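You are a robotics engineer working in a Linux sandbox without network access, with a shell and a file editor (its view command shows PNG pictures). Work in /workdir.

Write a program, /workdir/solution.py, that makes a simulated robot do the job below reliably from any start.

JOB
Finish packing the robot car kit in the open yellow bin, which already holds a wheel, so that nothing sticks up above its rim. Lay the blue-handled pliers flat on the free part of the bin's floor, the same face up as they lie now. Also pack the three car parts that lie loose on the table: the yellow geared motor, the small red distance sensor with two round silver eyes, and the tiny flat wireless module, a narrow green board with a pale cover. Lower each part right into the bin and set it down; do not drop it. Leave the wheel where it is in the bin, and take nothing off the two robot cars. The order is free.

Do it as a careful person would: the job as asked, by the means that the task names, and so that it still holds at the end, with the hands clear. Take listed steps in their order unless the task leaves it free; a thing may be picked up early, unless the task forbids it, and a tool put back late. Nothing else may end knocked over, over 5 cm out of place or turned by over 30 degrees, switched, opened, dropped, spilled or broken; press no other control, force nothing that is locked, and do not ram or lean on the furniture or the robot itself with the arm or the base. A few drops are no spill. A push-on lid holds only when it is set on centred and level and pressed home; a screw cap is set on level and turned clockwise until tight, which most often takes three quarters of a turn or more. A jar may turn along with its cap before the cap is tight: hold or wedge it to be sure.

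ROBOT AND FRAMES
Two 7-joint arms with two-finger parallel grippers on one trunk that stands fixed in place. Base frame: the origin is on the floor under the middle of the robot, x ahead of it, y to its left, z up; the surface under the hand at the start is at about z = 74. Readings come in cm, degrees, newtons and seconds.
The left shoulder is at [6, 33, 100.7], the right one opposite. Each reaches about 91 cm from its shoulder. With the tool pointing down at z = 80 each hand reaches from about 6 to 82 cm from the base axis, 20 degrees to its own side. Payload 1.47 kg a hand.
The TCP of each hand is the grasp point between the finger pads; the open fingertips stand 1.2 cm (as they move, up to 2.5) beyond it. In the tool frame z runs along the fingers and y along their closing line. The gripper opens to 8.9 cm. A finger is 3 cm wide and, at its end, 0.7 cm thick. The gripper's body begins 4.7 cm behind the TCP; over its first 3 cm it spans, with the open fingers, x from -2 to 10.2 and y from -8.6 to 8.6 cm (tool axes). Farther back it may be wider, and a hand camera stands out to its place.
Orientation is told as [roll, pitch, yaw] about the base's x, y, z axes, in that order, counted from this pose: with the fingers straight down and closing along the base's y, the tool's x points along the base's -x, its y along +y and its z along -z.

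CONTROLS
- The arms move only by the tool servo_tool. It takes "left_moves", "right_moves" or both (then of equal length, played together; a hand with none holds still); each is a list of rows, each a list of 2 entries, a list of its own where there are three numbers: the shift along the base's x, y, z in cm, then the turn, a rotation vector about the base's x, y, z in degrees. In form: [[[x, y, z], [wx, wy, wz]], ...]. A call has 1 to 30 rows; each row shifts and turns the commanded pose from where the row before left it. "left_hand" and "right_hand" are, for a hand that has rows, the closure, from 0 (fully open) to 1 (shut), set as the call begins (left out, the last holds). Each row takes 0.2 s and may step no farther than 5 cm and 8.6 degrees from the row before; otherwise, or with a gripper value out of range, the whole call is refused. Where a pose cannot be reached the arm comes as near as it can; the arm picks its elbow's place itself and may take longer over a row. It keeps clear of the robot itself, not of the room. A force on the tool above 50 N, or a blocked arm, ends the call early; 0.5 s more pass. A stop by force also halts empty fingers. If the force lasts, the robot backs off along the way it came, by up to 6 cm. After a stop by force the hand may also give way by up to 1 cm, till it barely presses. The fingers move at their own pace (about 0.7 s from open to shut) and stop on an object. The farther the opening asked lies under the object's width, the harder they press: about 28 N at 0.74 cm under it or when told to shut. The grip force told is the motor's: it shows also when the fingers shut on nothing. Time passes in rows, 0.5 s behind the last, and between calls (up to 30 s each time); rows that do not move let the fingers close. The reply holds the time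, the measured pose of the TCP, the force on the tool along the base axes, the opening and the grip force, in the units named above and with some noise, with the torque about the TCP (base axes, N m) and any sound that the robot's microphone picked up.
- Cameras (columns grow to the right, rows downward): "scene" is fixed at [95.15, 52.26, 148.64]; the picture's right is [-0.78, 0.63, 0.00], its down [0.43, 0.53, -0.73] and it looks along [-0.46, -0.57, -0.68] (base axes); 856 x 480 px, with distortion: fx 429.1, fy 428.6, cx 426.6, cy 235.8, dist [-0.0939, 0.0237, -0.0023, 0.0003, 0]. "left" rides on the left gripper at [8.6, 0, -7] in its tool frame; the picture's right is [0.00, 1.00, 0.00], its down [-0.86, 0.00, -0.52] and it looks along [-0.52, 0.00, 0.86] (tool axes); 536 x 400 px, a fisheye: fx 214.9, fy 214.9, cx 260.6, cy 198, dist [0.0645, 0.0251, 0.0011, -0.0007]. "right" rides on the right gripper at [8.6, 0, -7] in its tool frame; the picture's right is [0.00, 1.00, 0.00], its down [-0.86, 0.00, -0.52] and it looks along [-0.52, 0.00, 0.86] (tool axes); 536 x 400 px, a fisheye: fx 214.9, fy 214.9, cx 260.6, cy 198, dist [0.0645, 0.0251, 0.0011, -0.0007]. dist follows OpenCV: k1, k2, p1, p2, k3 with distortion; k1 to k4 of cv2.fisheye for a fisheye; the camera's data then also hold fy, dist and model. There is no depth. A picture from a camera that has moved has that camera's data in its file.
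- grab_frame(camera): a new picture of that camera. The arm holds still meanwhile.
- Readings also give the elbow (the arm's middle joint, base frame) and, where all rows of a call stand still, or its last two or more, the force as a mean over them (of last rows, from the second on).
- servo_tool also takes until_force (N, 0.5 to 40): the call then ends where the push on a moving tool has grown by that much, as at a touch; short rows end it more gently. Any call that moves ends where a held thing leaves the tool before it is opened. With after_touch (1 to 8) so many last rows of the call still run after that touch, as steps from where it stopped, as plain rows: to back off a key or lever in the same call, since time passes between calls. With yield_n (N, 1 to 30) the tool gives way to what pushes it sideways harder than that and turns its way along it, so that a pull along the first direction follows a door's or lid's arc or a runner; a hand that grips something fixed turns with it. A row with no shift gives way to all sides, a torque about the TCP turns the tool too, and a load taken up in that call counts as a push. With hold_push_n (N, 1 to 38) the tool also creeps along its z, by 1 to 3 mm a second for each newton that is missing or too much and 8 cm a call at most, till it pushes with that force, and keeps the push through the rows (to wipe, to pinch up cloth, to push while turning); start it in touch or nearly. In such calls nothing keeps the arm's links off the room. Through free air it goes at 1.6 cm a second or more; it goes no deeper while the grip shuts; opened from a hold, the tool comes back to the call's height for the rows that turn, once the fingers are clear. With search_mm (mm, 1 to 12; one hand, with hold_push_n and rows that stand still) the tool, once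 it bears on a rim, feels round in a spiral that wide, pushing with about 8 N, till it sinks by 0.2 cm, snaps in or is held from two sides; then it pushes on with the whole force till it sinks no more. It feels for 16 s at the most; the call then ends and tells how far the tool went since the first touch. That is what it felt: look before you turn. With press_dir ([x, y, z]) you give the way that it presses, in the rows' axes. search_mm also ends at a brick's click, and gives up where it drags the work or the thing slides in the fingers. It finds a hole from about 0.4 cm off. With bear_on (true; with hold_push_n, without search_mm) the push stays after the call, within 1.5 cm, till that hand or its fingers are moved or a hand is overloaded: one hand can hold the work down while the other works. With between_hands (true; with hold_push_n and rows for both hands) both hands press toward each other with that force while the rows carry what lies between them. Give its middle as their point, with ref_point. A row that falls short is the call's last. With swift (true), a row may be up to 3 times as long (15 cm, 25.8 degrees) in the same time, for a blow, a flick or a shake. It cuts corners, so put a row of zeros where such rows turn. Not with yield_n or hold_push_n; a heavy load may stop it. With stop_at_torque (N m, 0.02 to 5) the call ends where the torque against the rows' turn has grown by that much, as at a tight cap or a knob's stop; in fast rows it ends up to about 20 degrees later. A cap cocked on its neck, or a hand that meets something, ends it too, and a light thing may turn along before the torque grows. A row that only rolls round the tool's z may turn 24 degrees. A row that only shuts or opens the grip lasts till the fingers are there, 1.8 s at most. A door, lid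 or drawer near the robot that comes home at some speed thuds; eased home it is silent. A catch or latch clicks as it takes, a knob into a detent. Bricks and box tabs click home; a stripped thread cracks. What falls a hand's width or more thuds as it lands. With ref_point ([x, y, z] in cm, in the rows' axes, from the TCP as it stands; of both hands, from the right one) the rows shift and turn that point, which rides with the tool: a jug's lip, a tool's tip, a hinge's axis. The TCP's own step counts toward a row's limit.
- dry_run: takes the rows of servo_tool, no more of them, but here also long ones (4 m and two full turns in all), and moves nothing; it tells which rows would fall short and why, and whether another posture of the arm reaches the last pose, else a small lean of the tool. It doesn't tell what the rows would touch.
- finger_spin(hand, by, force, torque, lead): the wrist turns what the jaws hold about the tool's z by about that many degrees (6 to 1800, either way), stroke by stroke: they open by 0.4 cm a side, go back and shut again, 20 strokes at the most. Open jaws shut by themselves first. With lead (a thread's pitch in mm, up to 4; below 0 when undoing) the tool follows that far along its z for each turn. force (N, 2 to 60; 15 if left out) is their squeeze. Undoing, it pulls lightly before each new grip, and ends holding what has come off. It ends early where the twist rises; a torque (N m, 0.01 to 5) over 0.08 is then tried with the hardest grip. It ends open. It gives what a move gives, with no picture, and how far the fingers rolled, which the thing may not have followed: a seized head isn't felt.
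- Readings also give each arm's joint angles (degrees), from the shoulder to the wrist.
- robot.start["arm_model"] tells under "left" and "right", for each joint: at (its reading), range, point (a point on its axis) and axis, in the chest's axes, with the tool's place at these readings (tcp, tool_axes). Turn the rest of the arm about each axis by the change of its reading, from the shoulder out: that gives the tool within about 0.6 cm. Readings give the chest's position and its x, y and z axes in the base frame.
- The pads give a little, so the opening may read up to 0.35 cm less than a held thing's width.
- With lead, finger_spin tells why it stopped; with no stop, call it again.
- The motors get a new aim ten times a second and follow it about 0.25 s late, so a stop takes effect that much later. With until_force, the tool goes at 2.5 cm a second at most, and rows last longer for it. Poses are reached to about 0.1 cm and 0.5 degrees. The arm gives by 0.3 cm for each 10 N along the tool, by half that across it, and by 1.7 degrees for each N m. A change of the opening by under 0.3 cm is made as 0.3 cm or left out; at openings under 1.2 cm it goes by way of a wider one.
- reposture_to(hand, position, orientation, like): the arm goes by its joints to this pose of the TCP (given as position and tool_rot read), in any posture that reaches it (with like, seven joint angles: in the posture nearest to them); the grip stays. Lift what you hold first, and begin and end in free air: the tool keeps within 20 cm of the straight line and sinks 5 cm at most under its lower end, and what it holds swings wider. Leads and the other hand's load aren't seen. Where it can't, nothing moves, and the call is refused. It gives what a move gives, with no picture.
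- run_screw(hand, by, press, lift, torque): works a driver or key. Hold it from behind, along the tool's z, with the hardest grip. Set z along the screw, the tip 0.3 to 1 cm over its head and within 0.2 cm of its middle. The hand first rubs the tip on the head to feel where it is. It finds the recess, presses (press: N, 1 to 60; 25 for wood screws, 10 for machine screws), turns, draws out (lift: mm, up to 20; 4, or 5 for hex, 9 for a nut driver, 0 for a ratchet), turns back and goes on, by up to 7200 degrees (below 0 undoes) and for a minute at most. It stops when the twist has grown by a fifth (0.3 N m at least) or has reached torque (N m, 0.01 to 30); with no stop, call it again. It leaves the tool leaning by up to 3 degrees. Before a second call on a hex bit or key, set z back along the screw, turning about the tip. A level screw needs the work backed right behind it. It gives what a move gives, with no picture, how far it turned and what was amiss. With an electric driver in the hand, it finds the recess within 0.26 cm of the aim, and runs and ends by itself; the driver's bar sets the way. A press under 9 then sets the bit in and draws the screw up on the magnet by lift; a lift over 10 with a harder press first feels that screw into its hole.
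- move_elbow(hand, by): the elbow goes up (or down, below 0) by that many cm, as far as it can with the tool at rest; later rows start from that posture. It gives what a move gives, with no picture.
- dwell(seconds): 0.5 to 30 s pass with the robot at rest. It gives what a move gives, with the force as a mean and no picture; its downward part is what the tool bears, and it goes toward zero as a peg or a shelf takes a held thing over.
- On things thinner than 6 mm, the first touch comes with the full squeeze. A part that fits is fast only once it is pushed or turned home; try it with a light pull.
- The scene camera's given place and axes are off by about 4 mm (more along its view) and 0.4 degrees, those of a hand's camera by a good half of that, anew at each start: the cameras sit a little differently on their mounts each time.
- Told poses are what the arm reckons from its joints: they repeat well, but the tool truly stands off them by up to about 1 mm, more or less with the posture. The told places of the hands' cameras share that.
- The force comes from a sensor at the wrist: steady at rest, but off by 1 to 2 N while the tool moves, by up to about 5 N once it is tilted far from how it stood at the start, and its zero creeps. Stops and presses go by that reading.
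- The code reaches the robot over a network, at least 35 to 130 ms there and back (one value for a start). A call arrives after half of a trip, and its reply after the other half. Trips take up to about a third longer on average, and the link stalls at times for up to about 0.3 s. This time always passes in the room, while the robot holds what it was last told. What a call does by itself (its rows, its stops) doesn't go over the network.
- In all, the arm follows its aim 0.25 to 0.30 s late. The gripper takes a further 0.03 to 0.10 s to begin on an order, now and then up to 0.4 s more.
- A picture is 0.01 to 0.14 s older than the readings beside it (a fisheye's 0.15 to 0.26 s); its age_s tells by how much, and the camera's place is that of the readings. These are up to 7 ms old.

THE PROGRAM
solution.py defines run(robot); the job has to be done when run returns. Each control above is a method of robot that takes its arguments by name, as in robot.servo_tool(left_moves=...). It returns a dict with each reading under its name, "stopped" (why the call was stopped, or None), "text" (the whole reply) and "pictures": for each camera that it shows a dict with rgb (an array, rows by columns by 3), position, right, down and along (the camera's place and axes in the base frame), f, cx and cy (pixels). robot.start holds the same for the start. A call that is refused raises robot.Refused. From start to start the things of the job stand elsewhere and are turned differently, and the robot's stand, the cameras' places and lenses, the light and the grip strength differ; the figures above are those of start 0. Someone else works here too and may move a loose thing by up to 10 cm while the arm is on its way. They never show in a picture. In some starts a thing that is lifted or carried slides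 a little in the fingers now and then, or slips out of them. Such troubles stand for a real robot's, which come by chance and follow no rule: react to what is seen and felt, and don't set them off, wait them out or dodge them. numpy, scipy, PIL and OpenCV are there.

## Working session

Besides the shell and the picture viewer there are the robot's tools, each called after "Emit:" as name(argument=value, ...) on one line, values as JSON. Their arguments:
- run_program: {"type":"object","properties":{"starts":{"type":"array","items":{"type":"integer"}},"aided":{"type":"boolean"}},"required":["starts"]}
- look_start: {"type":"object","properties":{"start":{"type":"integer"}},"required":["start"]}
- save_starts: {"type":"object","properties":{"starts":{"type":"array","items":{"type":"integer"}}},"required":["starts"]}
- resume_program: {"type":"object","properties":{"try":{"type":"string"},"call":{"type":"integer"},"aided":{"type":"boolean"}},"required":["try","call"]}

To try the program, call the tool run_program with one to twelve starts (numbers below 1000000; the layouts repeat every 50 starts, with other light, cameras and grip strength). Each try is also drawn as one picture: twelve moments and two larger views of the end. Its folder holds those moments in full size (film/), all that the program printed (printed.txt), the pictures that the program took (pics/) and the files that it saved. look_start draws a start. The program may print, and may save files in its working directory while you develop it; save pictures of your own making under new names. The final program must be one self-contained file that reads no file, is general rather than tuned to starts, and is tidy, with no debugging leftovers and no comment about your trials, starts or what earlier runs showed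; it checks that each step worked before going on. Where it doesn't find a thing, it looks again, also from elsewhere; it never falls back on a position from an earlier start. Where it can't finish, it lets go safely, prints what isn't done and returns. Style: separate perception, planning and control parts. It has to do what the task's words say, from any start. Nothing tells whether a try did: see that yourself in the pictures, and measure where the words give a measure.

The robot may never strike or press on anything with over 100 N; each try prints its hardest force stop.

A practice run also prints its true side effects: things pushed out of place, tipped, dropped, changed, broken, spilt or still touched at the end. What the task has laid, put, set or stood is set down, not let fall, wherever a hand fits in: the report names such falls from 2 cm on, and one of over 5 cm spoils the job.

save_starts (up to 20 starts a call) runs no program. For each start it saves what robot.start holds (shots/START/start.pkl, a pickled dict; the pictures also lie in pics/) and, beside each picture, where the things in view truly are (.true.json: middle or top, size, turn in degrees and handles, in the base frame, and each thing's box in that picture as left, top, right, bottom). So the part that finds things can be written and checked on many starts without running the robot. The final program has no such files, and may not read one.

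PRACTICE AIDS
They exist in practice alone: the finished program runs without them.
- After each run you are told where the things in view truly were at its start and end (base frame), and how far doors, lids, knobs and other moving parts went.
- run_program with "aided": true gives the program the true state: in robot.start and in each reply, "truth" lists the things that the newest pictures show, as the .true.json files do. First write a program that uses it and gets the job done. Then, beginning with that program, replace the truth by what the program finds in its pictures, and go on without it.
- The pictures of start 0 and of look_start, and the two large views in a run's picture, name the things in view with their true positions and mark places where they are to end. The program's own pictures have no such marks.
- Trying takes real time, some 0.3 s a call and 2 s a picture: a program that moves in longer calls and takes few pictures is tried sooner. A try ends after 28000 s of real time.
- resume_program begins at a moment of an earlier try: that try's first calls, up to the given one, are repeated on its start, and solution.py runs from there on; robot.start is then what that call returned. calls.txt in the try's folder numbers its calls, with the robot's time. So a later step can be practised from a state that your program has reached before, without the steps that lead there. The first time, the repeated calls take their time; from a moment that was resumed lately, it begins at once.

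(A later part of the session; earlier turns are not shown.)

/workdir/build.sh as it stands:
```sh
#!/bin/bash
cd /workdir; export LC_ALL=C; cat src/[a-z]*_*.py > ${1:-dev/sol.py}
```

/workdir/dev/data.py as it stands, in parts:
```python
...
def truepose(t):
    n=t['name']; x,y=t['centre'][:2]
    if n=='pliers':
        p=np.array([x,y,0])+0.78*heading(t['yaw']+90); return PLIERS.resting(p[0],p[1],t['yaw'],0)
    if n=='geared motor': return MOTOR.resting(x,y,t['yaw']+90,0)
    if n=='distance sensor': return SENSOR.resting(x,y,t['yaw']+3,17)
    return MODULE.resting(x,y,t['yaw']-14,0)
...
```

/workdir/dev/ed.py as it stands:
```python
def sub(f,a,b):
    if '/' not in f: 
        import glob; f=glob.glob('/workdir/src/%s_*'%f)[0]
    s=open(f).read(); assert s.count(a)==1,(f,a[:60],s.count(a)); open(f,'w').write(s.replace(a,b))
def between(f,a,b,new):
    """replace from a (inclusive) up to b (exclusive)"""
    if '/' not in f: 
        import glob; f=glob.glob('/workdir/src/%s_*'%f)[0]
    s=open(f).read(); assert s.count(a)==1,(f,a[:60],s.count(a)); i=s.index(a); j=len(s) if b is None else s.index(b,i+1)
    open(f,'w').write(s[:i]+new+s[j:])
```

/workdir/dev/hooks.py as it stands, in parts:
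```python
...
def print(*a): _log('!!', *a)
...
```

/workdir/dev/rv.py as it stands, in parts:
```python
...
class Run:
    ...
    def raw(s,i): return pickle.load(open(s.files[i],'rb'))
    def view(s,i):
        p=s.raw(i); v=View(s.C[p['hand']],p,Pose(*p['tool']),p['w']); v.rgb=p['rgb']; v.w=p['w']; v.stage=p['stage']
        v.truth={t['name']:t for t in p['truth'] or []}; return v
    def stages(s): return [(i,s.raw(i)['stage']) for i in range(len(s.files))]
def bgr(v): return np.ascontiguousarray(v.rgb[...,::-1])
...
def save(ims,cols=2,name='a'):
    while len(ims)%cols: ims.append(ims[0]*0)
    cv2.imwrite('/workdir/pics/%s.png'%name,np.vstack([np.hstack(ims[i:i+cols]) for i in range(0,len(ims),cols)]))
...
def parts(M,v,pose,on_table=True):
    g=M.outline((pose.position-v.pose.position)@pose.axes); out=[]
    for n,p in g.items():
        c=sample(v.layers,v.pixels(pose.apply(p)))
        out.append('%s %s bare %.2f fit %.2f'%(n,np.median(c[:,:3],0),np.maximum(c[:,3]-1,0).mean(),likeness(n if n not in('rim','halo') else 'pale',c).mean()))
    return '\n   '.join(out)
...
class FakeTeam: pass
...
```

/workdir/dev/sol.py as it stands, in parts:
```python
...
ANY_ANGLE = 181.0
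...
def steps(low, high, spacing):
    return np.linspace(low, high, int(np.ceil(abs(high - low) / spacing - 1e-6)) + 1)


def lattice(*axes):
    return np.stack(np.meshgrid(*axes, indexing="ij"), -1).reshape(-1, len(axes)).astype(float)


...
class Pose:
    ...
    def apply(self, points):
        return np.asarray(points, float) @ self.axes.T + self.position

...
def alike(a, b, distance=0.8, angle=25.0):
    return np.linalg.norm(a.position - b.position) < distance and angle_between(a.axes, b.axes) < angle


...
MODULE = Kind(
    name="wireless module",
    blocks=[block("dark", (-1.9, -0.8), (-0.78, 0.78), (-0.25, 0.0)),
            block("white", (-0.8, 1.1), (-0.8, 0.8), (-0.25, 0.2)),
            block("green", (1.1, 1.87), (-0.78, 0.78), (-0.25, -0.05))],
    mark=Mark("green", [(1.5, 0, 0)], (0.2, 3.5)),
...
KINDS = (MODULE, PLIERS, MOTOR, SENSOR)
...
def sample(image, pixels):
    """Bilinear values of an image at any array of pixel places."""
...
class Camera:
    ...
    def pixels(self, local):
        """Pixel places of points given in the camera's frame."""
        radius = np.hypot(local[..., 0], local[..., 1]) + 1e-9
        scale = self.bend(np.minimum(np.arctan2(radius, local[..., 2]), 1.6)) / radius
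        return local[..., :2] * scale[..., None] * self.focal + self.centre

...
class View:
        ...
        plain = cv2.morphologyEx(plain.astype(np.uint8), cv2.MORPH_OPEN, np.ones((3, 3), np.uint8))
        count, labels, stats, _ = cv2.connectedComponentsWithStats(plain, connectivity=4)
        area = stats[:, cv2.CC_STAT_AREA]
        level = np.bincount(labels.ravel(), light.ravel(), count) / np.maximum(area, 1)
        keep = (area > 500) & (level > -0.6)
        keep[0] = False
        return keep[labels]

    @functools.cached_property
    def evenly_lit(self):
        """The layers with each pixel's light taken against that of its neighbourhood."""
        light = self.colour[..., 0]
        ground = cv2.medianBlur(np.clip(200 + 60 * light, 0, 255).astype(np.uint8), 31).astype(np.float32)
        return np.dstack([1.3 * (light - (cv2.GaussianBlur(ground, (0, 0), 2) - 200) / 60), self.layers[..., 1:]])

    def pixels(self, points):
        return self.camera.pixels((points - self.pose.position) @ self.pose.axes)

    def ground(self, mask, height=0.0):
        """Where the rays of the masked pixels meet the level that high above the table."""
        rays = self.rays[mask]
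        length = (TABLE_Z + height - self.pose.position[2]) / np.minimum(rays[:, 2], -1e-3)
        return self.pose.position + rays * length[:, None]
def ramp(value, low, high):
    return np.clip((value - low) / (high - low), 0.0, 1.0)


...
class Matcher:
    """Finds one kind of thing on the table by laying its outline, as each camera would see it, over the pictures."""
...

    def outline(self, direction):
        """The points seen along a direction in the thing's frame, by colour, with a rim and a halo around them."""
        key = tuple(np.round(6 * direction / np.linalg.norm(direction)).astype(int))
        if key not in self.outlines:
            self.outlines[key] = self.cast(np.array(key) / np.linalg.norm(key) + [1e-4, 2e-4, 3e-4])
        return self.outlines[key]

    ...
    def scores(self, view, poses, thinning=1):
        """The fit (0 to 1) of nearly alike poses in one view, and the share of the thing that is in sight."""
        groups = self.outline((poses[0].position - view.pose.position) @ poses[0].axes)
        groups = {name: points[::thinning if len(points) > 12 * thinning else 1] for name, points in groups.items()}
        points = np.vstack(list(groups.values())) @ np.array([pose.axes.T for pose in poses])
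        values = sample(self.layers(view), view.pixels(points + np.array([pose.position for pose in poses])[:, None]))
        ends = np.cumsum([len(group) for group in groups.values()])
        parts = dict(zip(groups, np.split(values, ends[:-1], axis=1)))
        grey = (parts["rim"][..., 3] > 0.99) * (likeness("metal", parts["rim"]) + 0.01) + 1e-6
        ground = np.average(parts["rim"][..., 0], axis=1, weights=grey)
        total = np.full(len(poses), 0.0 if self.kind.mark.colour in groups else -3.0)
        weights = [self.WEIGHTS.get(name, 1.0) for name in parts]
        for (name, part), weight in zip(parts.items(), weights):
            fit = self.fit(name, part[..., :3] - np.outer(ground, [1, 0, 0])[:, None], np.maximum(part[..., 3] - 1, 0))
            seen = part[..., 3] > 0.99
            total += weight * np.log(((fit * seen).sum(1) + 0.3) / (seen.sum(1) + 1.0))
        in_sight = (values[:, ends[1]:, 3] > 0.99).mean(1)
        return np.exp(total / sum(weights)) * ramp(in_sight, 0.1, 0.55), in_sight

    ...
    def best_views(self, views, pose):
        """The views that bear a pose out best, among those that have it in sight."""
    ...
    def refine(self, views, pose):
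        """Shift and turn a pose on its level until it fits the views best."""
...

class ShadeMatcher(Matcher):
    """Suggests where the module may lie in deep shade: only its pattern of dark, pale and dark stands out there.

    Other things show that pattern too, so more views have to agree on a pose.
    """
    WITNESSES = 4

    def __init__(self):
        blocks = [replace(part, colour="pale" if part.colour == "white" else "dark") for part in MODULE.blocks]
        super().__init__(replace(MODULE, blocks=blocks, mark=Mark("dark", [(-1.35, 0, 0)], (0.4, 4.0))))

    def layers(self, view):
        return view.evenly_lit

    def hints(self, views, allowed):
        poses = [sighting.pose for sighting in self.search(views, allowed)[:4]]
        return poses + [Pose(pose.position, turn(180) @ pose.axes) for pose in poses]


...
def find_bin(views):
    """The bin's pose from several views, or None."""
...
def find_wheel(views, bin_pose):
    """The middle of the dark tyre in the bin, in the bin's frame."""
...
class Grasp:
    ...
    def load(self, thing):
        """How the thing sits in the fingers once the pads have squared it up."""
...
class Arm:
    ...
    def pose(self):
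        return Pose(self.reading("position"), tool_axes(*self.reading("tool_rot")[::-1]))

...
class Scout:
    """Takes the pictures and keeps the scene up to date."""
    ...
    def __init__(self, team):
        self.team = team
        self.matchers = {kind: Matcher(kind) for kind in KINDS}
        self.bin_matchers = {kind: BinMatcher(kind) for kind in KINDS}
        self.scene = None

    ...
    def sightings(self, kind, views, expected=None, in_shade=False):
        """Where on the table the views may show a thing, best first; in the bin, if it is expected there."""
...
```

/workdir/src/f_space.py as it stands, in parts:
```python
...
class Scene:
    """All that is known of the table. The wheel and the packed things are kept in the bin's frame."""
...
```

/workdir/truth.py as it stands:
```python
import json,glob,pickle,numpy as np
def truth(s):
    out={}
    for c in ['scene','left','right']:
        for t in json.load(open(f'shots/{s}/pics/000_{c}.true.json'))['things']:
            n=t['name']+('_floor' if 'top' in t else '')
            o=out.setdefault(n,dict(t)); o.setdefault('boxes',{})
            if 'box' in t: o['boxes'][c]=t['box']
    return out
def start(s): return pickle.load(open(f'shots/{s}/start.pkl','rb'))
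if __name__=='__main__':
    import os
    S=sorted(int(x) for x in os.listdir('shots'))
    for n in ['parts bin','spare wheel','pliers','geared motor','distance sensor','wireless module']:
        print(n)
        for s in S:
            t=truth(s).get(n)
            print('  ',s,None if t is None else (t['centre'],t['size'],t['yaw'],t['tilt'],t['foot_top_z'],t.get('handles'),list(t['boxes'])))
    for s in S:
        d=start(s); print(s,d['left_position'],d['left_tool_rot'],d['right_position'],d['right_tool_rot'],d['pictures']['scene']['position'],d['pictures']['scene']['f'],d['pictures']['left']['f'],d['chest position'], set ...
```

```bash
cd /workdir; cat dev/hooks.py; cat dev/data.py | head -60; ls shots | wc -l
```

```text
# ---------------- DEV HOOKS ----------------
import builtins as _bi, pickle as _pk, time as _tm
np.set_printoptions(precision=2, suppress=True, linewidth=170)
_T = {}
_N = [0]
_L = [None, 0]
_t0 = _tm.process_time()
def _log(*a):
    with open('log.txt', 'a') as f: _bi.print('[%3.0f|%d]' % (_L[0].readings['t'], _L[1]), *a, file=f)
def print(*a): _log('!!', *a)
_call = Link.call
def _lcall(self, control, **k):
    _L[0] = self; _L[1] += 1
    r = _call(self, control, **k)
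    if r and 'as much as was asked' not in r: _log('STOP', control, r[:160])
    return r
Link.call = _lcall
def _true(kind):
    t = _T.get(kind.name)
    if t is None: return None
    x, y = t['centre'][:2]
    if kind.name == 'pliers':
        p = np.array([x, y, 0]) + 0.78 * heading(t['yaw'] + 90); x, y = p[:2]
    return Pose(np.array([x, y, t['centre'][2]]), turn(t['yaw'] + {MOTOR: 90, SENSOR: 3, MODULE: -14}.get(kind, 0)))
def _cmp(kind, pose):
    t = _true(kind)
    return '' if t is None else 'err %s %.0f tilt %s/%.0f' % (pose.position - t.position, wrap(bearing(pose.axes[:, 0]) - bearing(t.axes[:, 0])), _T[kind.name]['tilt'], np.degrees(np.arccos(np.clip(pose.axes[2, 2], -1, 1))))
def _picture(self):
    self.call("dwell", seconds=0.5)
    r = self.link.robot.grab_frame(camera=self.name); _L[1] += 1
    if r.get('truth'): _T.clear()
    for t in r.get('truth') or []:
        if 'centre' in t: _T[t['name']] = t
    p = r['pictures'][self.name]
    ld = self.load and dict(kind=self.load.kind.name, held=(self.load.held.position, self.load.held.axes), site=self.load.site.point)
    sc = _SC[0] and dict(bin=(_SC[0].bin_pose.position, _SC[0].bin_pose.axes), packed={k.name: (v.position, v.axes) for k, v in _SC[0].packed.items()})
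    _pk.dump(dict(p, hand=self.name, tool=(self.pose.position, self.pose.axes), w=self.opening, truth=r.get('truth'), stage=_STAGE[-1], load=ld, scene=sc), open('v%03d.pkl' % _N[0], 'wb')); _N[0] += 1
    if self.load: _log('  held #%d w %.2f' % (_N[0] - 1, self.opening), _cmp(self.load.kind, self.pose @ self.load.held))
    return p, self.pose, self.opening
Arm.picture = _picture
_STAGE = ['']
_SC = [None]
def _wrap(cls, name, after=None):
    if not hasattr(cls, name): return
    f = getattr(cls, name)
    def g(self, *a, **k):
        _STAGE.append(name)
        try: r = f(self, *a, **k)
        finally: _STAGE.pop()
        if after:
            m = after(self, r, *a, **k)
            if m is not None: _log(name, m)
        return r
    setattr(cls, name, g)
def _plan(self, p, *a):
    if p is None: return None
    g = p.grasp
    return '%s %s site %s flip %d skew %d tilt %d lean %d play %.1f strain %.2f cost %.2f lvl %.1f -> %s%s' % (g.kind.name[:6], p.hand, np.array(g.site.point[:2] + (g.site.width,)), g.flip, g.skew, g.tilt, g.lean, g.play, p.strain, p.cost, p.level, 'FETCH' if p.target is None else '%s %s' % (p.target.position[:2], tool_angles(p.target.axes)), '')
def _binerr(self):
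    _SC[0] = self.scene
    b = self.scene.bin_pose; t = _T.get('parts bin')
    return '%s %.1f %s' % (b.position[:2], bearing(b.axes[:, 0]), '' if t is None else 'true %s %s' % (t['centre'][:2], t['yaw']))
def _loose(s, k): return '%.2f %s' % (s.scene.loose[k].score, s.scene.loose[k].pose.position[:2]) if k in s.scene.loose else '-'
def _packed(s, k): return _cmp(k, s.scene.bin_pose @ s.scene.packed[k]) + ' at %s' % s.scene.packed[k].position if k in s.scene.packed else 'not packed'
_wrap(Scout, 'survey', lambda s, r: _binerr(s) + ' wheel %s ' % s.scene.wheel + ' | '.join(k.name[:4] + ' ' + _loose(s, k) for k in KINDS))
_wrap(Packer, 'plan', _plan)
_locate = Scout.locate
def _loc(s, k):
    n = _N[0]; _STAGE.append('search')
    try: _locate(s, k)
    finally:
        _STAGE.pop()
        if _N[0] > n: _log('search #%d-%d' % (n, _N[0] - 1), _loose(s, k))
Scout.locate = _loc
_wrap(Scout, 'measure_load', lambda s, r, arm: _cmp(arm.load.kind, arm.pose @ arm.load.held))
_wrap(Packer, 'close_in', lambda s, r, arm, p: '#%d %.2f %s' % (_N[0] - 1, s.scene.loose[p.grasp.kind].score, _cmp(p.grasp.kind, r)))
def _pinch(s, r, arm, g, thing):
    ob = s.scene.obstacle_field(); c = clearance(ob, [arm.pose], arm.points)
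    if c < 0.6: _log('!! tight lift %.2f intr %.1f' % (c, intrusion(ob, headroom(ob), through([g.tool_pose(thing), arm.pose], 0.5), arm.points)))
    return 'w %.2f held %s' % (arm.opening, arm.load.held.position)
_wrap(Packer, 'pinch', _pinch)
_wu = way_up
def way_up(k, ob, pose, points, h):
    r = _wu(k, ob, pose, points, h)
    if r is None and _STAGE[-1] not in ('plan', '', 'search'): _log('!! no way up in', _STAGE[-1], '%.2f' % clearance(ob, [pose], points))
    return r
_wrap(Packer, 'carry', lambda s, r, arm, *a: 'w %.2f q %s elbow z %.0f' % (arm.opening, arm.reading('joint angles').round(), arm.reading('elbow')[2]))
_mob = Scout.measure_over_bin
def _mob2(s, arm):
    h = arm.load.held; _mob(s, arm); _log('measure_bin', _binerr(s))
    if arm.load.held is not h: _log('!! load corrected by', arm.load.held.position - h.position, angle_between(arm.load.held.axes, h.axes))
Scout.measure_over_bin = _mob2
_wrap(Packer, 'lower', lambda s, r, arm, pose, *a, **k: '%s early %.2f at %s %s F %s w %.2f' % (r, _Z[0] - pose.position[2], (s.scene.bin_pose.inverse() @ pose).position, tool_angles(pose.axes).round(), arm.reading('force'), arm.opening))
_wrap(Packer, 'stow')
_wrap(Scout, 'confirm', lambda s, r, k: '#%d %s %s bin %s' % (_N[0] - 1, s.scene.done(k), _packed(s, k), _binerr(s)))
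_wrap(Packer, 'put_on_table', lambda *a: '')
_wrap(Packer, 'let_go', lambda *a: '')
_wrap(Packer, 'lay_ready', lambda s, r, g, c: _log('!! LAID READY', g.hand, g.grasp.site.point[1], g.grasp.tilt, c, _loose(s, PLIERS)))

import gzip as _gz
_init = Setback.__init__
def _sinit(self, *a):
    _init(self, *a)
    if _SC[0] is not None:
        s = _SC[0]; P = lambda p: (p.position, p.axes)
        arms = _TEAM[0].arms
        d = dict(bin=P(s.bin_pose), wheel=s.wheel, solid=np.packbits(s.clutter.solid), table=s.clutter.table, loose={k.name: P(v.pose) for k, v in s.loose.items()},
                 packed={k.name: P(v) for k, v in s.packed.items()}, readings={k: v for k, v in _L[0].readings.items() if k != 'pictures'},
                 start={k: v for k, v in _L[0].robot.start.items() if k != 'pictures'},
                 loads={n: (a.load.kind.name, a.load.kind.sites.index(a.load.site), P(a.load.held), a.load.width, a.load.up) for n, a in arms.items() if a.load})
        _pk.dump(d, _gz.open('scene%03d.gz' % _L[1], 'wb'))
    _log('  setback', str(self)[:60], 'in', _STAGE[-1])
Setback.__init__ = _sinit
_TEAM = [None]
_wrap(Team, '__init__', lambda s, *a: _TEAM.__setitem__(0, s))

_Z = [0]
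_servo = Arm.servo
def _sv(self, rows, **o):
    r = _servo(self, rows, **o)
    if 'until_force' in o: _Z[0] = self.pose.position[2]
    return r
Arm.servo = _sv

_S = []
_shift = Watch.shift
def _sh(self, p):
    r = _shift(self, p); _S.append(r); _L[1] += 1; return r
Watch.shift = _sh
_rake = Packer.rake
def _wrake(self, arm, stroke):
    s = stroke; _S.clear()
    _log('!! RAKE %s u%.0f tilt %.0f %s %s from %s to %s' % (arm.name[0], arm.load.site.point[0], tool_angles(s.tool_poses(arm.load)[0].axes)[1], type(s).__name__, [v for v in vars(s).values() if isinstance(v, (int, float))], s.track[0].position[:2].round(1), s.track[-1].position[:2].round(1)))
    try: return _rake(self, arm, s)
    finally:
        _log('pushes', np.round(_S, 1)); m = max(_S + [0])
        _log('!! car moved max %.1f end %.1f' % (m, self.scout.watch(s.thing.pose.position)())); arm.picture()
Packer.rake = _wrake
import sys; sys.path.insert(0,'/workdir/dev'); sys.path.insert(0,'/workdir')
import numpy as np, cv2, glob, pickle, time
from cam import snaps, tile
from truth import truth, start
import sol
from sol import *
RUNS={int(r.split('start')[1]):r for r in sorted(glob.glob('/workdir/runs/005_*')+glob.glob('/workdir/runs/010_*'))}
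RUNS=dict(sorted(RUNS.items()))
def tool(st,h):
    r=st[h+'_tool_rot']; return Pose(np.array(st[h+'_position'],float),tool_axes(r[2],r[1],r[0]))
def load(s):
    S=snaps(RUNS[s])
    for f,p in zip(sorted(glob.glob(RUNS[s]+'/snap_*.pkl')),S):
        h=p['hand']=f.split('/')[-1].split('_')[2]; p['tool']=tool(p['state'],h); p['w']=p['state'][h+'_grip_width']
    return S
def views(s,cal=True):
    S=load(s); st=start(s); C={}
    for h in('left','right'):
        C[h]=Camera(st['pictures'][h],tool(st,h))
        if cal: C[h].calibrate([p for p in S if p['hand']==h and p['tag']=='survey'])
    V=[]
    for p in S:
        v=View(C[p['hand']],p,p['tool'],p['w']); v.tag=p['tag']; v.rgb=p['rgb']; v.w=p['w']; V.append(v)
    for h in('left','right'):
        v=View(C[h],st['pictures'][h],tool(st,h),8.9); v.tag='start'; v.rgb=st['pictures'][h]['rgb']; V.append(v)
    return V
def over(v):
    im=v.rgb[...,::-1].copy(); im[v.bare]=(im[v.bare]*[.6,1,.6]).astype('u1'); im[~v.visible]//=3; return im
def truepose(t):
    n=t['name']; x,y=t['centre'][:2]
    if n=='pliers':
        p=np.array([x,y,0])+0.78*heading(t['yaw']+90); return PLIERS.resting(p[0],p[1],t['yaw'],0)
    if n=='geared motor': return MOTOR.resting(x,y,t['yaw']+90,0)
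    if n=='distance sensor': return SENSOR.resting(x,y,t['yaw']+3,17)
    return MODULE.resting(x,y,t['yaw']-14,0)
def show(M,v,pose,R=40,z=3,txt=''):
    c=v.pixels(pose.position); g=M.outline((pose.position-v.pose.position)@pose.axes)
    A=np.array([[z,0,(R-c[0])*z],[0,z,(R-c[1])*z]])
    im=cv2.warpAffine(np.ascontiguousarray(v.rgb[...,::-1]),A,(2*R*z,2*R*z),flags=cv2.INTER_CUBIC)
    for q in v.pixels(pose.apply(g['rim'][::5])): cv2.circle(im,tuple(((q-c+R)*z).round().astype(int)),0,(255,0,255),-1)
    cv2.putText(im,txt,(2,12),0,.45,(0,0,255)); return im
20
```

```bash
cd /workdir/dev; cat > hid.py <<'EOF'
from rv import *
HID=[('036_start157',33),('044_start201',33),('044_start207',34),('044_start137',31),('045_start129',33),('045_start257',32),('051_start237',38),('051_start287',41),('056_start337',39),('056_start387',30),('058_start307',29),('060_start40',43),('060_start47',42),('060_start48',33)]
def modpose(R,i=12):
    for j in range(i,i+20):
        t={t['name']:t for t in R.raw(j)['truth'] or []}
        if 'wireless module' in t: return truepose(t['wireless module'])
def scout(R):
    sc=Scout(FakeTeam()); sv=[R.view(i) for i in range(12)]; b=find_bin(sv); sc.scene=Scene(b,find_wheel(sv,b)); return sc,sv
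if __name__=='__main__':
    for name,last in HID:
        R=Run(name); P=modpose(R)
        if P is None: print(name,'no truth'); continue
        sc,sv=scout(R); V=[R.view(i) for i in range(12,last+1)]
        t=time.time(); F=sc.sightings(MODULE,V,in_shade=True)
        good=[f for f in F if alike(f.pose,P,1.2,30)]; bad=[f for f in F if not alike(f.pose,P,3,ANY_ANGLE)]
        print(name,P.position[:2],'true %.2f'%(good[0].score if good else 0),'false',['%.2f %s'%(f.score,f.pose.position[:2].round()) for f in bad[:3]],'%.0fs'%(time.time()-t),flush=True)
EOF
python3 hid.py
```

```text
036_start157 [75.8 18.4] true 0.72 false ['0.52 [79. 34.]', '0.50 [74. 45.]', '0.50 [76. 33.]'] 8s
044_start201 [79.6 14.2] true 0.69 false ['0.55 [73. 35.]', '0.53 [79. 34.]', '0.50 [74. 38.]'] 8s
044_start207 [75.8 18.4] true 0.63 false ['0.54 [61. 13.]', '0.52 [79. 34.]', '0.51 [74. 39.]'] 8s
044_start137 [84.8  4. ] true 0.68 false ['0.55 [73. 15.]', '0.55 [73. 15.]', '0.53 [70. 16.]'] 8s
045_start129 [88.4  6. ] true 0.75 false ['0.55 [83. 35.]', '0.52 [84. 39.]', '0.49 [86. 33.]'] 8s
045_start257 [75.8 18.4] true 0.72 false ['0.54 [73. 35.]', '0.48 [76. 33.]', '0.47 [77. 32.]'] 8s
051_start237 [84.8  4. ] true 0.68 false ['0.57 [70. 17.]', '0.55 [74. 25.]', '0.55 [74. 25.]'] 10s
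051_start287 [84.8  4. ] true 0.65 false ['0.56 [74. 25.]', '0.54 [75. 26.]', '0.54 [73. 15.]'] 10s
056_start337 [84.8  4. ] true 0.67 false ['0.57 [70. 17.]', '0.54 [75. 19.]', '0.53 [74. 25.]'] 9s
056_start387 [84.8  4. ] true 0.69 false ['0.53 [73. 15.]', '0.51 [73. 15.]', '0.50 [77. 12.]'] 7s
058_start307 [75.8 18.4] true 0.70 false ['0.55 [79. 34.]', '0.51 [61. 14.]', '0.49 [74. 39.]'] 7s
060_start40 [81.6 16.1] true 0.50 false ['0.54 [73. 35.]', '0.53 [74. 39.]', '0.52 [79. 34.]'] 12s
060_start47 [87.3 18.6] true 0.50 false ['0.56 [61. 54.]', '0.53 [78. 30.]', '0.52 [84. 29.]'] 11s
060_start48 [81.8 24.3] true 0.60 false ['0.54 [73. 35.]', '0.53 [79. 34.]', '0.50 [76. 33.]'] 9s
```

```bash
cd /workdir/dev; cat > t_m.py <<'EOF'
from rv import *
ims=[]
for name in ('060_start42','058_start352','058_start362','058_start368','058_start306','060_start46'):
    R=Run(name)
    for i,s in R.stages():
        if s=='close_in':
            v=R.view(i)
            if 'wireless module' not in v.truth: continue
            P=truepose(v.truth['wireless module'])
            if np.linalg.norm(P.position-v.pose.position)>20: continue
            P=Matcher(MODULE).refine([v],P).pose
            g=lattice(steps(2.5,-2.5,0.0125)[:400],steps(-3,3,0.0125)[:480],[0.15])[:,[1,0,2]]
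            im=sample(bgr(v),v.pixels(P.apply(g))).reshape(400,480,3).copy()
            for b in MODULE.blocks:
                lo=b.pose.position-b.half; hi=b.pose.position+b.half
                cv2.rectangle(im,(int((lo[0]+3)*80),int((2.5-lo[1])*80)),(int((hi[0]+3)*80),int((2.5-hi[1])*80)),(255,0,255),1)
            ims.append(im); break
save(ims,3)
EOF
python3 t_m.py
```

```text
(no output)
```

View /workdir/pics/a.png

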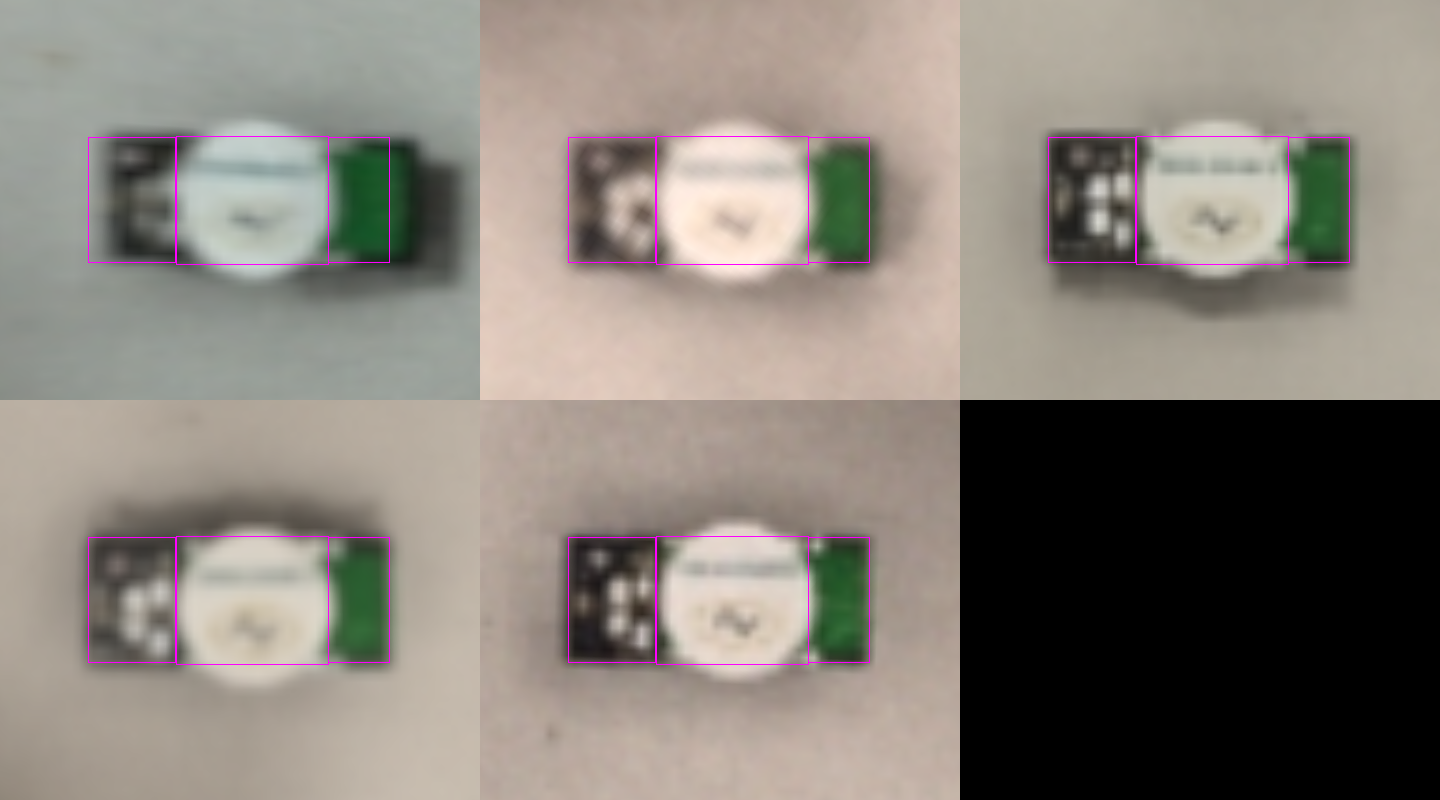

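```bash
cd /workdir/dev; cat > hid2.py <<'EOF'
from hid import *
D={}
for name,last in HID:
    R=Run(name); P=modpose(R)
    sc,sv=scout(R); V=[R.view(i) for i in range(12,last+1)]
    F=sc.sightings(MODULE,V,in_shade=True)
    M=Matcher(MODULE); t=M.refine(M.best_views(V,P),P)
    C=[(True,t)]+[(False,f) for f in F if not alike(f.pose,P,3,ANY_ANGLE)][:8]
    out=[]
    for ok,f in C:
        g=lattice(steps(-2.5,2.5,0.1),steps(-3.5,3.5,0.1),[0.1])[:,[1,0,2]]
        W=[]
        for v in V:
            d=v.pose.position-f.pose.position
            if np.linalg.norm(d)<45:
                W.append((d@f.pose.axes,sample(v.layers,v.pixels(f.pose.apply(g))).reshape(51,71,4),float(M.scores(v,[f.pose])[0][0]),sample(v.rgb,v.pixels(f.pose.apply(g))).reshape(51,71,3)))
        out.append((ok,f.score,f.pose.position,W))
    D[name]=out
pickle.dump(D,open('/tmp/hid.pkl','wb'))
ims=[]
for name,out in D.items():
    row=[]
    for ok,s,p,W in out[:4]:
        W=sorted(W,key=lambda w:-w[2])[:3]
        row+=[cv2.resize(w[3][...,::-1],None,fx=1.8,fy=1.8) for w in W]+[np.zeros((92,8,3),np.uint8)]
    ims.append(np.hstack(row))
save(ims,1)
EOF
python3 hid2.py
```

```text
(no output)
```

View /workdir/pics/a.png

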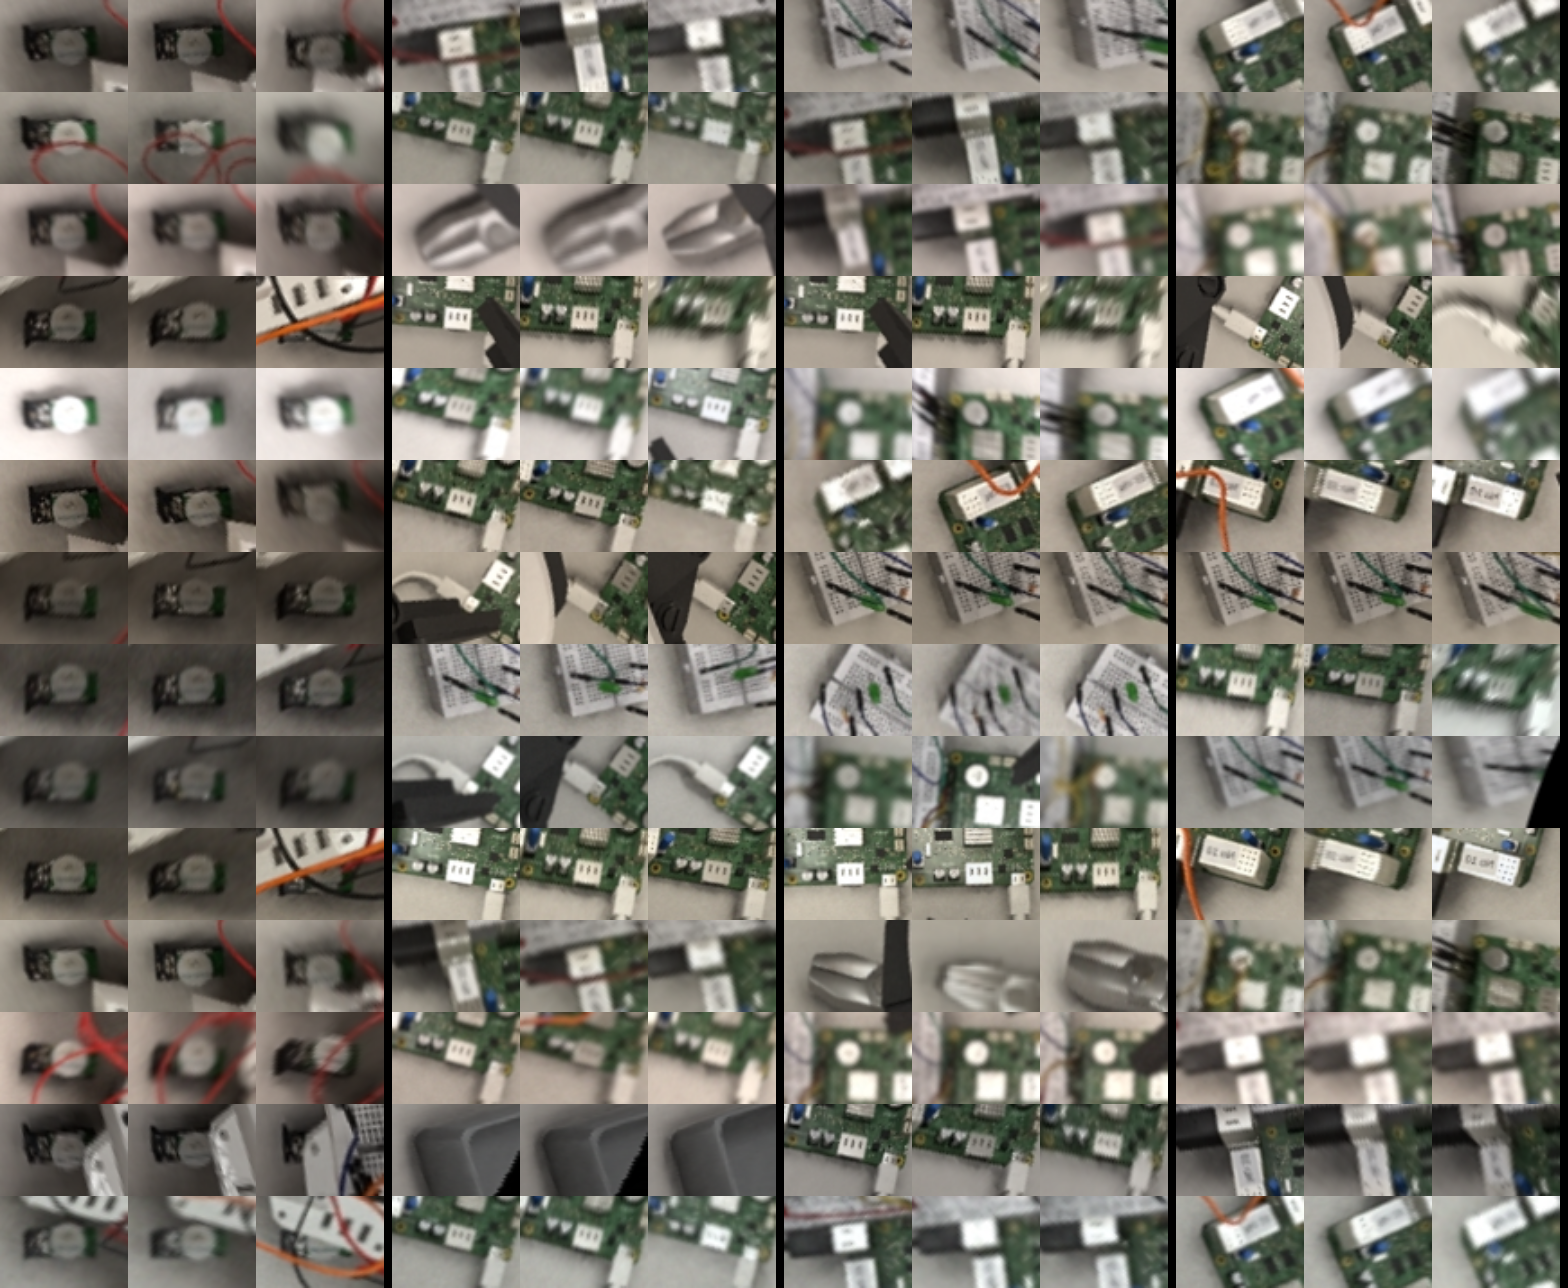

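```bash
cd /workdir/dev; cat > hid3.py <<'EOF'
from rv import *
D=pickle.load(open('/tmp/hid.pkl','rb'))
y,x=np.meshgrid(steps(-2.5,2.5,0.1),steps(-3.5,3.5,0.1),indexing='ij')
def template(blur=1.2,dk=-1.0,gr=-0.7,ds=0.5):
    board=(np.abs(y)<0.8)&(np.abs(x)<1.9); disc_=np.hypot(x-0.15,y)<1.0
    L=np.where(disc_,ds,board*np.where(x<0,dk,gr)); G=-0.0+np.where(board&~disc_&(x>0),-1.0,0)
    return cv2.GaussianBlur(L,(0,0),blur),cv2.GaussianBlur(G,(0,0),blur),disc_
def ncc(P,T,wx=2.5,wy=1.5,cw=2.0,g=0.25,bright=0.2,wire=0.12):
    L,G,dsc=T; light,red,blue,vis=np.moveaxis(P,2,0)
    win=(np.abs(x)<=wx)&(np.abs(y)<=wy)
    bad=(red>wire)|(light>np.median(light[dsc])+bright)|(vis<0.99)
    w=win&~bad
    if w.sum()<0.5*win.sum(): return 0
    A=np.c_[np.ones(w.sum()),x[w],y[w]]
    def rs(v): return v-A@np.linalg.lstsq(A,v,rcond=None)[0]
    a=np.r_[rs(light[w]),cw*red[w]]; b=np.r_[rs(L[w]),cw*g*G[w]]
    return a@b/np.linalg.norm(a)/np.linalg.norm(b)
def evaluate(verbose=False,k=2,T=None,**kw):
    T=T or template(); tr=[];fa=[]
    for name,out in D.items():
        r=[np.mean(sorted([ncc(w[1],T,**kw) for w in W])[::-1][:k]) for ok,s,p,W in out]
        tr.append(r[0]); fa.append(max(r[1:]))
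        if verbose: print(name,'%.2f/%.2f'%(r[0],out[0][1]),' '.join('%.2f/%.2f'%(a,o[1]) for a,o in zip(r[1:],out[1:])))
    print(k,kw,'true',np.sort(tr)[:4],'false',np.sort(fa)[-4:])
if __name__=='__main__':
    evaluate(True)
    for kw in (dict(bright=9),dict(wire=9),dict(cw=0),dict(cw=4),dict(wx=2.2,wy=1.2),dict(wx=3,wy=2),dict(k=1),dict(k=3)): evaluate(**kw)
EOF
python3 hid3.py
```

```text
036_start157 0.75/0.72 0.58/0.52 0.41/0.50 0.26/0.50 0.49/0.48 0.45/0.48 0.21/0.47 nan/0.46 0.37/0.44
044_start201 0.82/0.69 0.44/0.55 0.59/0.53 0.51/0.50 0.39/0.49 0.42/0.49 0.42/0.49 0.41/0.48 0.29/0.47
044_start207 0.78/0.64 0.38/0.54 0.56/0.52 0.48/0.51 0.56/0.51 0.37/0.47 0.33/0.44 0.00/0.43 0.42/0.41
044_start137 0.58/0.68 0.44/0.55 0.47/0.55 0.43/0.53 0.25/0.50 0.56/0.48 0.22/0.48 0.31/0.42 0.44/0.41
045_start129 0.78/0.75 0.49/0.55 0.50/0.52 0.32/0.49 0.44/0.49 0.62/0.48 0.33/0.45 0.22/0.44 0.20/0.37
045_start257 0.75/0.61 0.42/0.54 0.33/0.48 0.28/0.47 0.36/0.46 0.16/0.43 0.16/0.43 0.16/0.43 0.16/0.41
051_start237 0.62/0.68 0.49/0.57 0.30/0.55 0.30/0.55 0.51/0.54 0.38/0.54 0.38/0.52 0.52/0.52 0.56/0.51
051_start287 0.65/0.63 0.39/0.56 0.38/0.54 0.46/0.54 0.40/0.52 0.51/0.50 0.30/0.49 0.28/0.49 0.50/0.49
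056_start337 0.60/0.67 0.49/0.57 0.53/0.54 0.39/0.53 0.35/0.53 0.29/0.50 0.46/0.50 0.43/0.49 0.36/0.49
056_start387 0.62/0.69 0.49/0.53 0.54/0.51 0.32/0.50 0.07/0.50 0.49/0.47 0.42/0.47 0.30/0.46 0.40/0.42
058_start307 0.75/0.71 0.60/0.55 0.32/0.51 0.50/0.49 0.30/0.47 0.36/0.43 0.25/0.43 0.28/0.40 0.25/0.38
060_start40 0.72/0.51 0.48/0.54 0.56/0.53 0.60/0.52 0.45/0.50 0.38/0.50 0.47/0.50 0.35/0.49 0.34/0.48
060_start47 0.55/0.49 0.30/0.56 0.52/0.53 0.63/0.52 0.46/0.52 0.42/0.52 0.32/0.50 0.19/0.48 0.33/0.47
060_start48 0.65/0.60 0.46/0.54 0.64/0.53 0.31/0.50 0.44/0.48 0.38/0.47 0.39/0.47 0.56/0.46 0.18/0.42
2 {} true [0.55 0.58 0.6  0.62] false [0.6  0.62 0.63 0.64]
2 {'bright': 9} true [0.39 0.58 0.59 0.6 ] false [0.62 0.62 0.63 0.64]
2 {'wire': 9} true [0.41 0.55 0.58 0.6 ] false [0.58 0.6  0.6  0.64]
2 {'cw': 0} true [0.56 0.6  0.61 0.61] false [0.65 0.65 0.65 0.67]
2 {'cw': 4} true [0.53 0.6  0.63 0.66] false [0.58 0.58 0.59 0.61]
2 {'wx': 2.2, 'wy': 1.2} true [0.56 0.6  0.65 0.65] false [0.71 0.72 0.73 0.75]
2 {'wx': 3, 'wy': 2} true [0.54 0.54 0.56 0.59] false [0.51 0.52 0.53 0.55]
1 {} true [0.57 0.61 0.64 0.64] false [0.66 0.67 0.69 0.7 ]
3 {} true [0.54 0.56 0.56 0.59] false [0.56 0.57 0.59 0.59]
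numpy/_core/fromnumeric.py:3860: RuntimeWarning: Mean of empty slice.
  return _methods._mean(a, axis=axis, dtype=dtype,
numpy/_core/_methods.py:144: RuntimeWarning: invalid value encountered in scalar divide
  ret = ret.dtype.type(ret / rcount)
```

```bash
cd /workdir/dev; cat > hid4.py <<'EOF'
from rv import *
from hid3 import D,x,y,template,ncc
T=template()
apart=np.hypot(np.maximum(np.abs(x)-1.9,0),np.maximum(np.abs(y)-0.85,0))
ring=(apart>0.45)&(apart<1.4); dsc=np.hypot(x-0.15,y)<0.7; dk=(np.abs(x+1.45)<0.4)&(np.abs(y)<0.7); gr=(np.abs(x-1.55)<0.3)&(np.abs(y)<0.65)
def feat(P):
    light,red,blue,vis=np.moveaxis(P,2,0)
    d=np.median(light[dsc])
    det=np.abs(light-cv2.GaussianBlur(light,(0,0),3))
    return [((red<-0.05)&(blue<-0.03))[ring].mean(), np.median(red[gr]), d-np.median(light[dk]), d-np.median(light[gr]), d-np.median(light[ring]), np.median(det[ring])*10, ncc(P,T,wx=3,wy=2,cw=4)]
for name,out in D.items():
    for ok,s,p,W in out[:5]:
        W=sorted(W,key=lambda w:-w[2])[:2]
        print('T' if ok else ' ','%.2f'%s,np.mean([feat(w[1]) for w in W],0))
EOF
python3 hid4.py 2>/dev/null
```

```text
T 0.72 [ 0.   -0.33  0.9   1.21 -0.08  0.31  0.71]
  0.52 [ 0.21 -0.18  1.18  1.    0.56  0.78  0.45]
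  0.50 [ 0.01 -0.16  0.34  0.45 -0.1   0.23  0.44]
  0.50 [ 0.4  -0.16  0.63  0.64  0.2   0.61  0.23]
  0.48 [ 0.37 -0.21  1.26  0.74  0.37  0.81  0.43]
T 0.69 [ 0.   -0.22  0.93  0.66  0.18  0.18  0.71]
  0.55 [ 0.41 -0.25  0.87  0.95  0.32  0.53  0.35]
  0.53 [ 0.21 -0.19  1.2   0.98  0.55  0.75  0.45]
  0.50 [ 0.3  -0.23  0.97  0.51 -0.02  0.68  0.45]
  0.49 [ 0.39 -0.16  0.85  0.76  0.35  0.53  0.27]
T 0.64 [ 0.   -0.27  0.8   1.2  -0.02  0.29  0.71]
  0.54 [ 0.   -0.02  0.43 -0.06 -0.07  0.35  0.  ]
  0.52 [ 0.25 -0.23  0.97  0.9   0.32  0.61  0.38]
  0.51 [ 0.28 -0.23  0.71  0.53 -0.05  0.43  0.43]
  0.51 [ 0.28 -0.23  0.96  0.52 -0.01  0.49  0.49]
T 0.68 [ 0.   -0.3   0.66  0.91  0.29  0.2   0.61]
  0.55 [ 0.39 -0.13  0.9   1.18  0.53  0.64  0.27]
  0.55 [ 0.39 -0.14  0.97  1.21  0.54  0.65  0.28]
  0.53 [ 0.19 -0.23  0.82  0.94  0.39  0.52  0.38]
  0.50 [ 0.02 -0.32  0.36  0.5  -0.15  0.36  0.37]
T 0.75 [ 0.   -0.37  0.77  0.95  0.16  0.09  0.74]
  0.55 [ 0.42 -0.24  0.79  0.85  0.27  0.47  0.36]
  0.52 [ 0.3  -0.29  1.11  0.67  0.11  0.58  0.39]
  0.49 [ 0.39 -0.16  0.51  0.6   0.18  0.47  0.24]
  0.49 [ 0.18 -0.21  0.17  0.85  0.13  0.22  0.35]
T 0.61 [ 0.   -0.33  1.32  1.02  0.    0.27  0.63]
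  0.54 [ 0.42 -0.27  1.08  0.95  0.39  0.65  0.34]
  0.48 [ 0.4  -0.13  0.57  0.44  0.22  0.53  0.28]
  0.47 [ 0.14 -0.06  0.85  0.88  0.43  0.43  0.19]
  0.46 [ 0.19 -0.24  0.24  0.56 -0.06  0.41  0.33]
T 0.68 [ 0.   -0.29  0.53  0.72  0.16  0.16  0.62]
  0.57 [ 0.18 -0.23  0.92  0.97  0.42  0.45  0.44]
  0.55 [ 0.01 -0.37  0.32  0.55 -0.12  0.36  0.42]
  0.55 [ 0.01 -0.38  0.32  0.55 -0.12  0.37  0.42]
  0.54 [ 0.25 -0.28  0.87  0.85 -0.13  0.96  0.4 ]
T 0.63 [ 0.   -0.3   0.74  1.04  0.28  0.2   0.66]
  0.56 [ 0.   -0.28  0.43  0.59 -0.1   0.32  0.45]
  0.54 [ 0.   -0.27  0.29  0.35 -0.17  0.51  0.47]
  0.54 [ 0.42 -0.24  0.94  0.9   0.3   0.63  0.34]
  0.52 [ 0.   -0.19  0.37  0.48 -0.07  0.42  0.43]
T 0.67 [ 0.   -0.2   0.6   0.7   0.26  0.16  0.56]
  0.57 [ 0.18 -0.21  1.24  0.91  0.68  0.51  0.42]
  0.54 [ 0.32 -0.26  1.34  0.73  0.25  0.75  0.43]
  0.53 [ 0.   -0.27  0.39  0.51 -0.06  0.29  0.47]
  0.53 [ 0.   -0.1   0.4   0.07 -0.15  0.53  0.4 ]
T 0.69 [ 0.   -0.32  0.77  0.9   0.35  0.18  0.64]
  0.53 [ 0.35 -0.23  0.84  1.06  0.43  0.67  0.35]
  0.51 [ 0.26 -0.16  0.64  1.1   0.41  0.64  0.36]
  0.50 [ 0.16 -0.07  0.76  0.91  0.44  0.47  0.19]
  0.50 [ 0.    0.01  0.03 -0.19  0.09  0.48  0.  ]
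T 0.71 [ 0.   -0.36  0.83  1.38  0.04  0.3   0.72]
  0.55 [ 0.21 -0.21  1.32  1.03  0.6   0.69  0.46]
  0.51 [ 0.   -0.    0.29  0.11 -0.02  0.15  0.3 ]
  0.49 [ 0.31 -0.24  0.98  0.47 -0.03  0.67  0.44]
  0.47 [ 0.39 -0.22  0.4   0.5  -0.03  0.55  0.29]
T 0.51 [ 0.   -0.08  0.95  1.05  0.39  0.27  0.62]
  0.54 [ 0.35 -0.24  0.58  0.93  0.3   0.48  0.36]
  0.53 [ 0.32 -0.24  1.2   0.84  0.34  0.67  0.47]
  0.52 [ 0.22 -0.15  1.25  1.08  0.44  0.38  0.49]
  0.50 [ 0.21 -0.24  0.78  0.59  0.28  0.7   0.41]
T 0.49 [ 0.   -0.02  0.8  -0.49 -0.05  0.32  0.51]
  0.56 [ 0.   -0.03  0.24 -0.1  -0.11  0.27  0.  ]
  0.53 [ 0.43 -0.27  1.    0.94  0.38  0.6   0.33]
  0.52 [ 0.23 -0.17  0.82  0.9   0.56  0.8   0.42]
  0.52 [ 0.01 -0.06  0.39  0.4   0.    0.28  0.43]
T 0.60 [ 0.   -0.21  0.54  0.77  0.04  0.21  0.66]
  0.54 [ 0.41 -0.26  0.87  1.    0.4   0.51  0.37]
  0.53 [ 0.22 -0.16  1.33  1.31  0.55  0.52  0.51]
  0.50 [ 0.4  -0.16  0.8   0.75  0.37  0.52  0.26]
  0.48 [ 0.31 -0.19  0.97  0.37 -0.05  0.85  0.4 ]
```

```bash
cd /workdir/dev; cat > e2.py <<'EOF'
from ed import *
sub('d','''    def outline(self, direction):''','''    def credit(self, parts):
        """A factor on the score, from the colours at all parts of the outline together."""
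        return 1.0

    def outline(self, direction):''')
sub('d','''ramp(in_sight, 0.1, 0.55), in_sight''','''ramp(in_sight, 0.1, 0.55) * self.credit(parts), in_sight''')
sub('d','''class ShadeMatcher(Matcher):''','''class ModuleMatcher(Matcher):
    """The module may lie behind red wires, and spots on other boards look much like it."""

    def layers(self, view):
        return view.past_wires

    def credit(self, parts):
        """Its cover stands out from its dark end, and no more green lies around it."""
        if "dark" not in parts or "white" not in parts:
            return 0.0
        contrast = np.median(parts["white"][..., 0], axis=1) - np.percentile(parts["dark"][..., 0], 40, axis=1)
        around = np.hstack([parts["rim"], parts["halo"]])
        green = ((around[..., 1] < -0.05) & (around[..., 2] < -0.03)).mean(1)
        return ramp(contrast, 0.1, 0.55) * ramp(green, 0.5, 0.1)


class ShadeMatcher(Matcher):''')
sub('c','''    def pixels(self, points):
        return self.camera''','''    @functools.cached_property
    def past_wires(self):
        """The layers with red and orange pixels counted as out of sight."""
        return np.dstack([self.colour, self.layers[..., 3] * (self.colour[..., 1] < 0.2)])

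    def pixels(self, points):
        return self.camera''')
sub('h','''{kind: Matcher(kind) for kind in KINDS}''','''{kind: (ModuleMatcher if kind is MODULE else Matcher)(kind) for kind in KINDS}''')
EOF
cp -r ../src ../bak/src_061; python3 e2.py; cd ..; ./build.sh; cd dev; python3 hid.py
```

```text
036_start157 [75.8 18.4] true 0.73 false ['0.39 [ 82. -17.]', '0.39 [ 92. -17.]', '0.37 [ 83. -12.]'] 9s
044_start201 [79.6 14.2] true 0.79 false ['0.44 [79. 34.]', '0.41 [79. 35.]', '0.41 [91. 15.]'] 8s
044_start207 [75.8 18.4] true 0.64 false ['0.45 [79. 34.]', '0.37 [83. -7.]', '0.34 [91. 15.]'] 9s
044_start137 [84.8  4. ] true 0.68 false ['0.44 [79. 13.]', '0.43 [70. 16.]', '0.42 [77. 12.]'] 8s
045_start129 [88.4  6. ] true 0.75 false ['0.42 [112. -19.]', '0.37 [96. -9.]', '0.36 [94. -7.]'] 8s
045_start257 [75.8 18.4] true 0.73 false ['0.38 [ 83. -17.]', '0.38 [77. 32.]', '0.37 [83. -6.]'] 9s
051_start237 [84.8  4. ] true 0.69 false ['0.46 [74. 11.]', '0.41 [75. 25.]', '0.41 [75. 25.]'] 11s
051_start287 [84.8  4. ] true 0.65 false ['0.55 [56.  2.]', '0.53 [ 67. -26.]', '0.46 [75. 22.]'] 10s
056_start337 [84.8  4. ] true 0.67 false ['0.49 [70. 17.]', '0.41 [73. 11.]', '0.41 [75. 22.]'] 10s
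056_start387 [84.8  4. ] true 0.69 false ['0.40 [79. 13.]', '0.38 [79. 15.]', '0.38 [ 93. -37.]'] 7s
058_start307 [75.8 18.4] true 0.72 false ['0.45 [79. 34.]', '0.41 [87. -7.]', '0.35 [ 82. -17.]'] 7s
060_start40 [81.6 16.1] true 0.64 false ['0.45 [77. 32.]', '0.43 [79. 35.]', '0.43 [57. -2.]'] 12s
060_start47 [87.3 18.6] true 0.50 false ['0.45 [84. 29.]', '0.43 [61. 14.]', '0.43 [83. 28.]'] 11s
060_start48 [81.8 24.3] true 0.60 false ['0.49 [ 85. -48.]', '0.40 [91. 15.]', '0.36 [ 82. -17.]'] 8s
```

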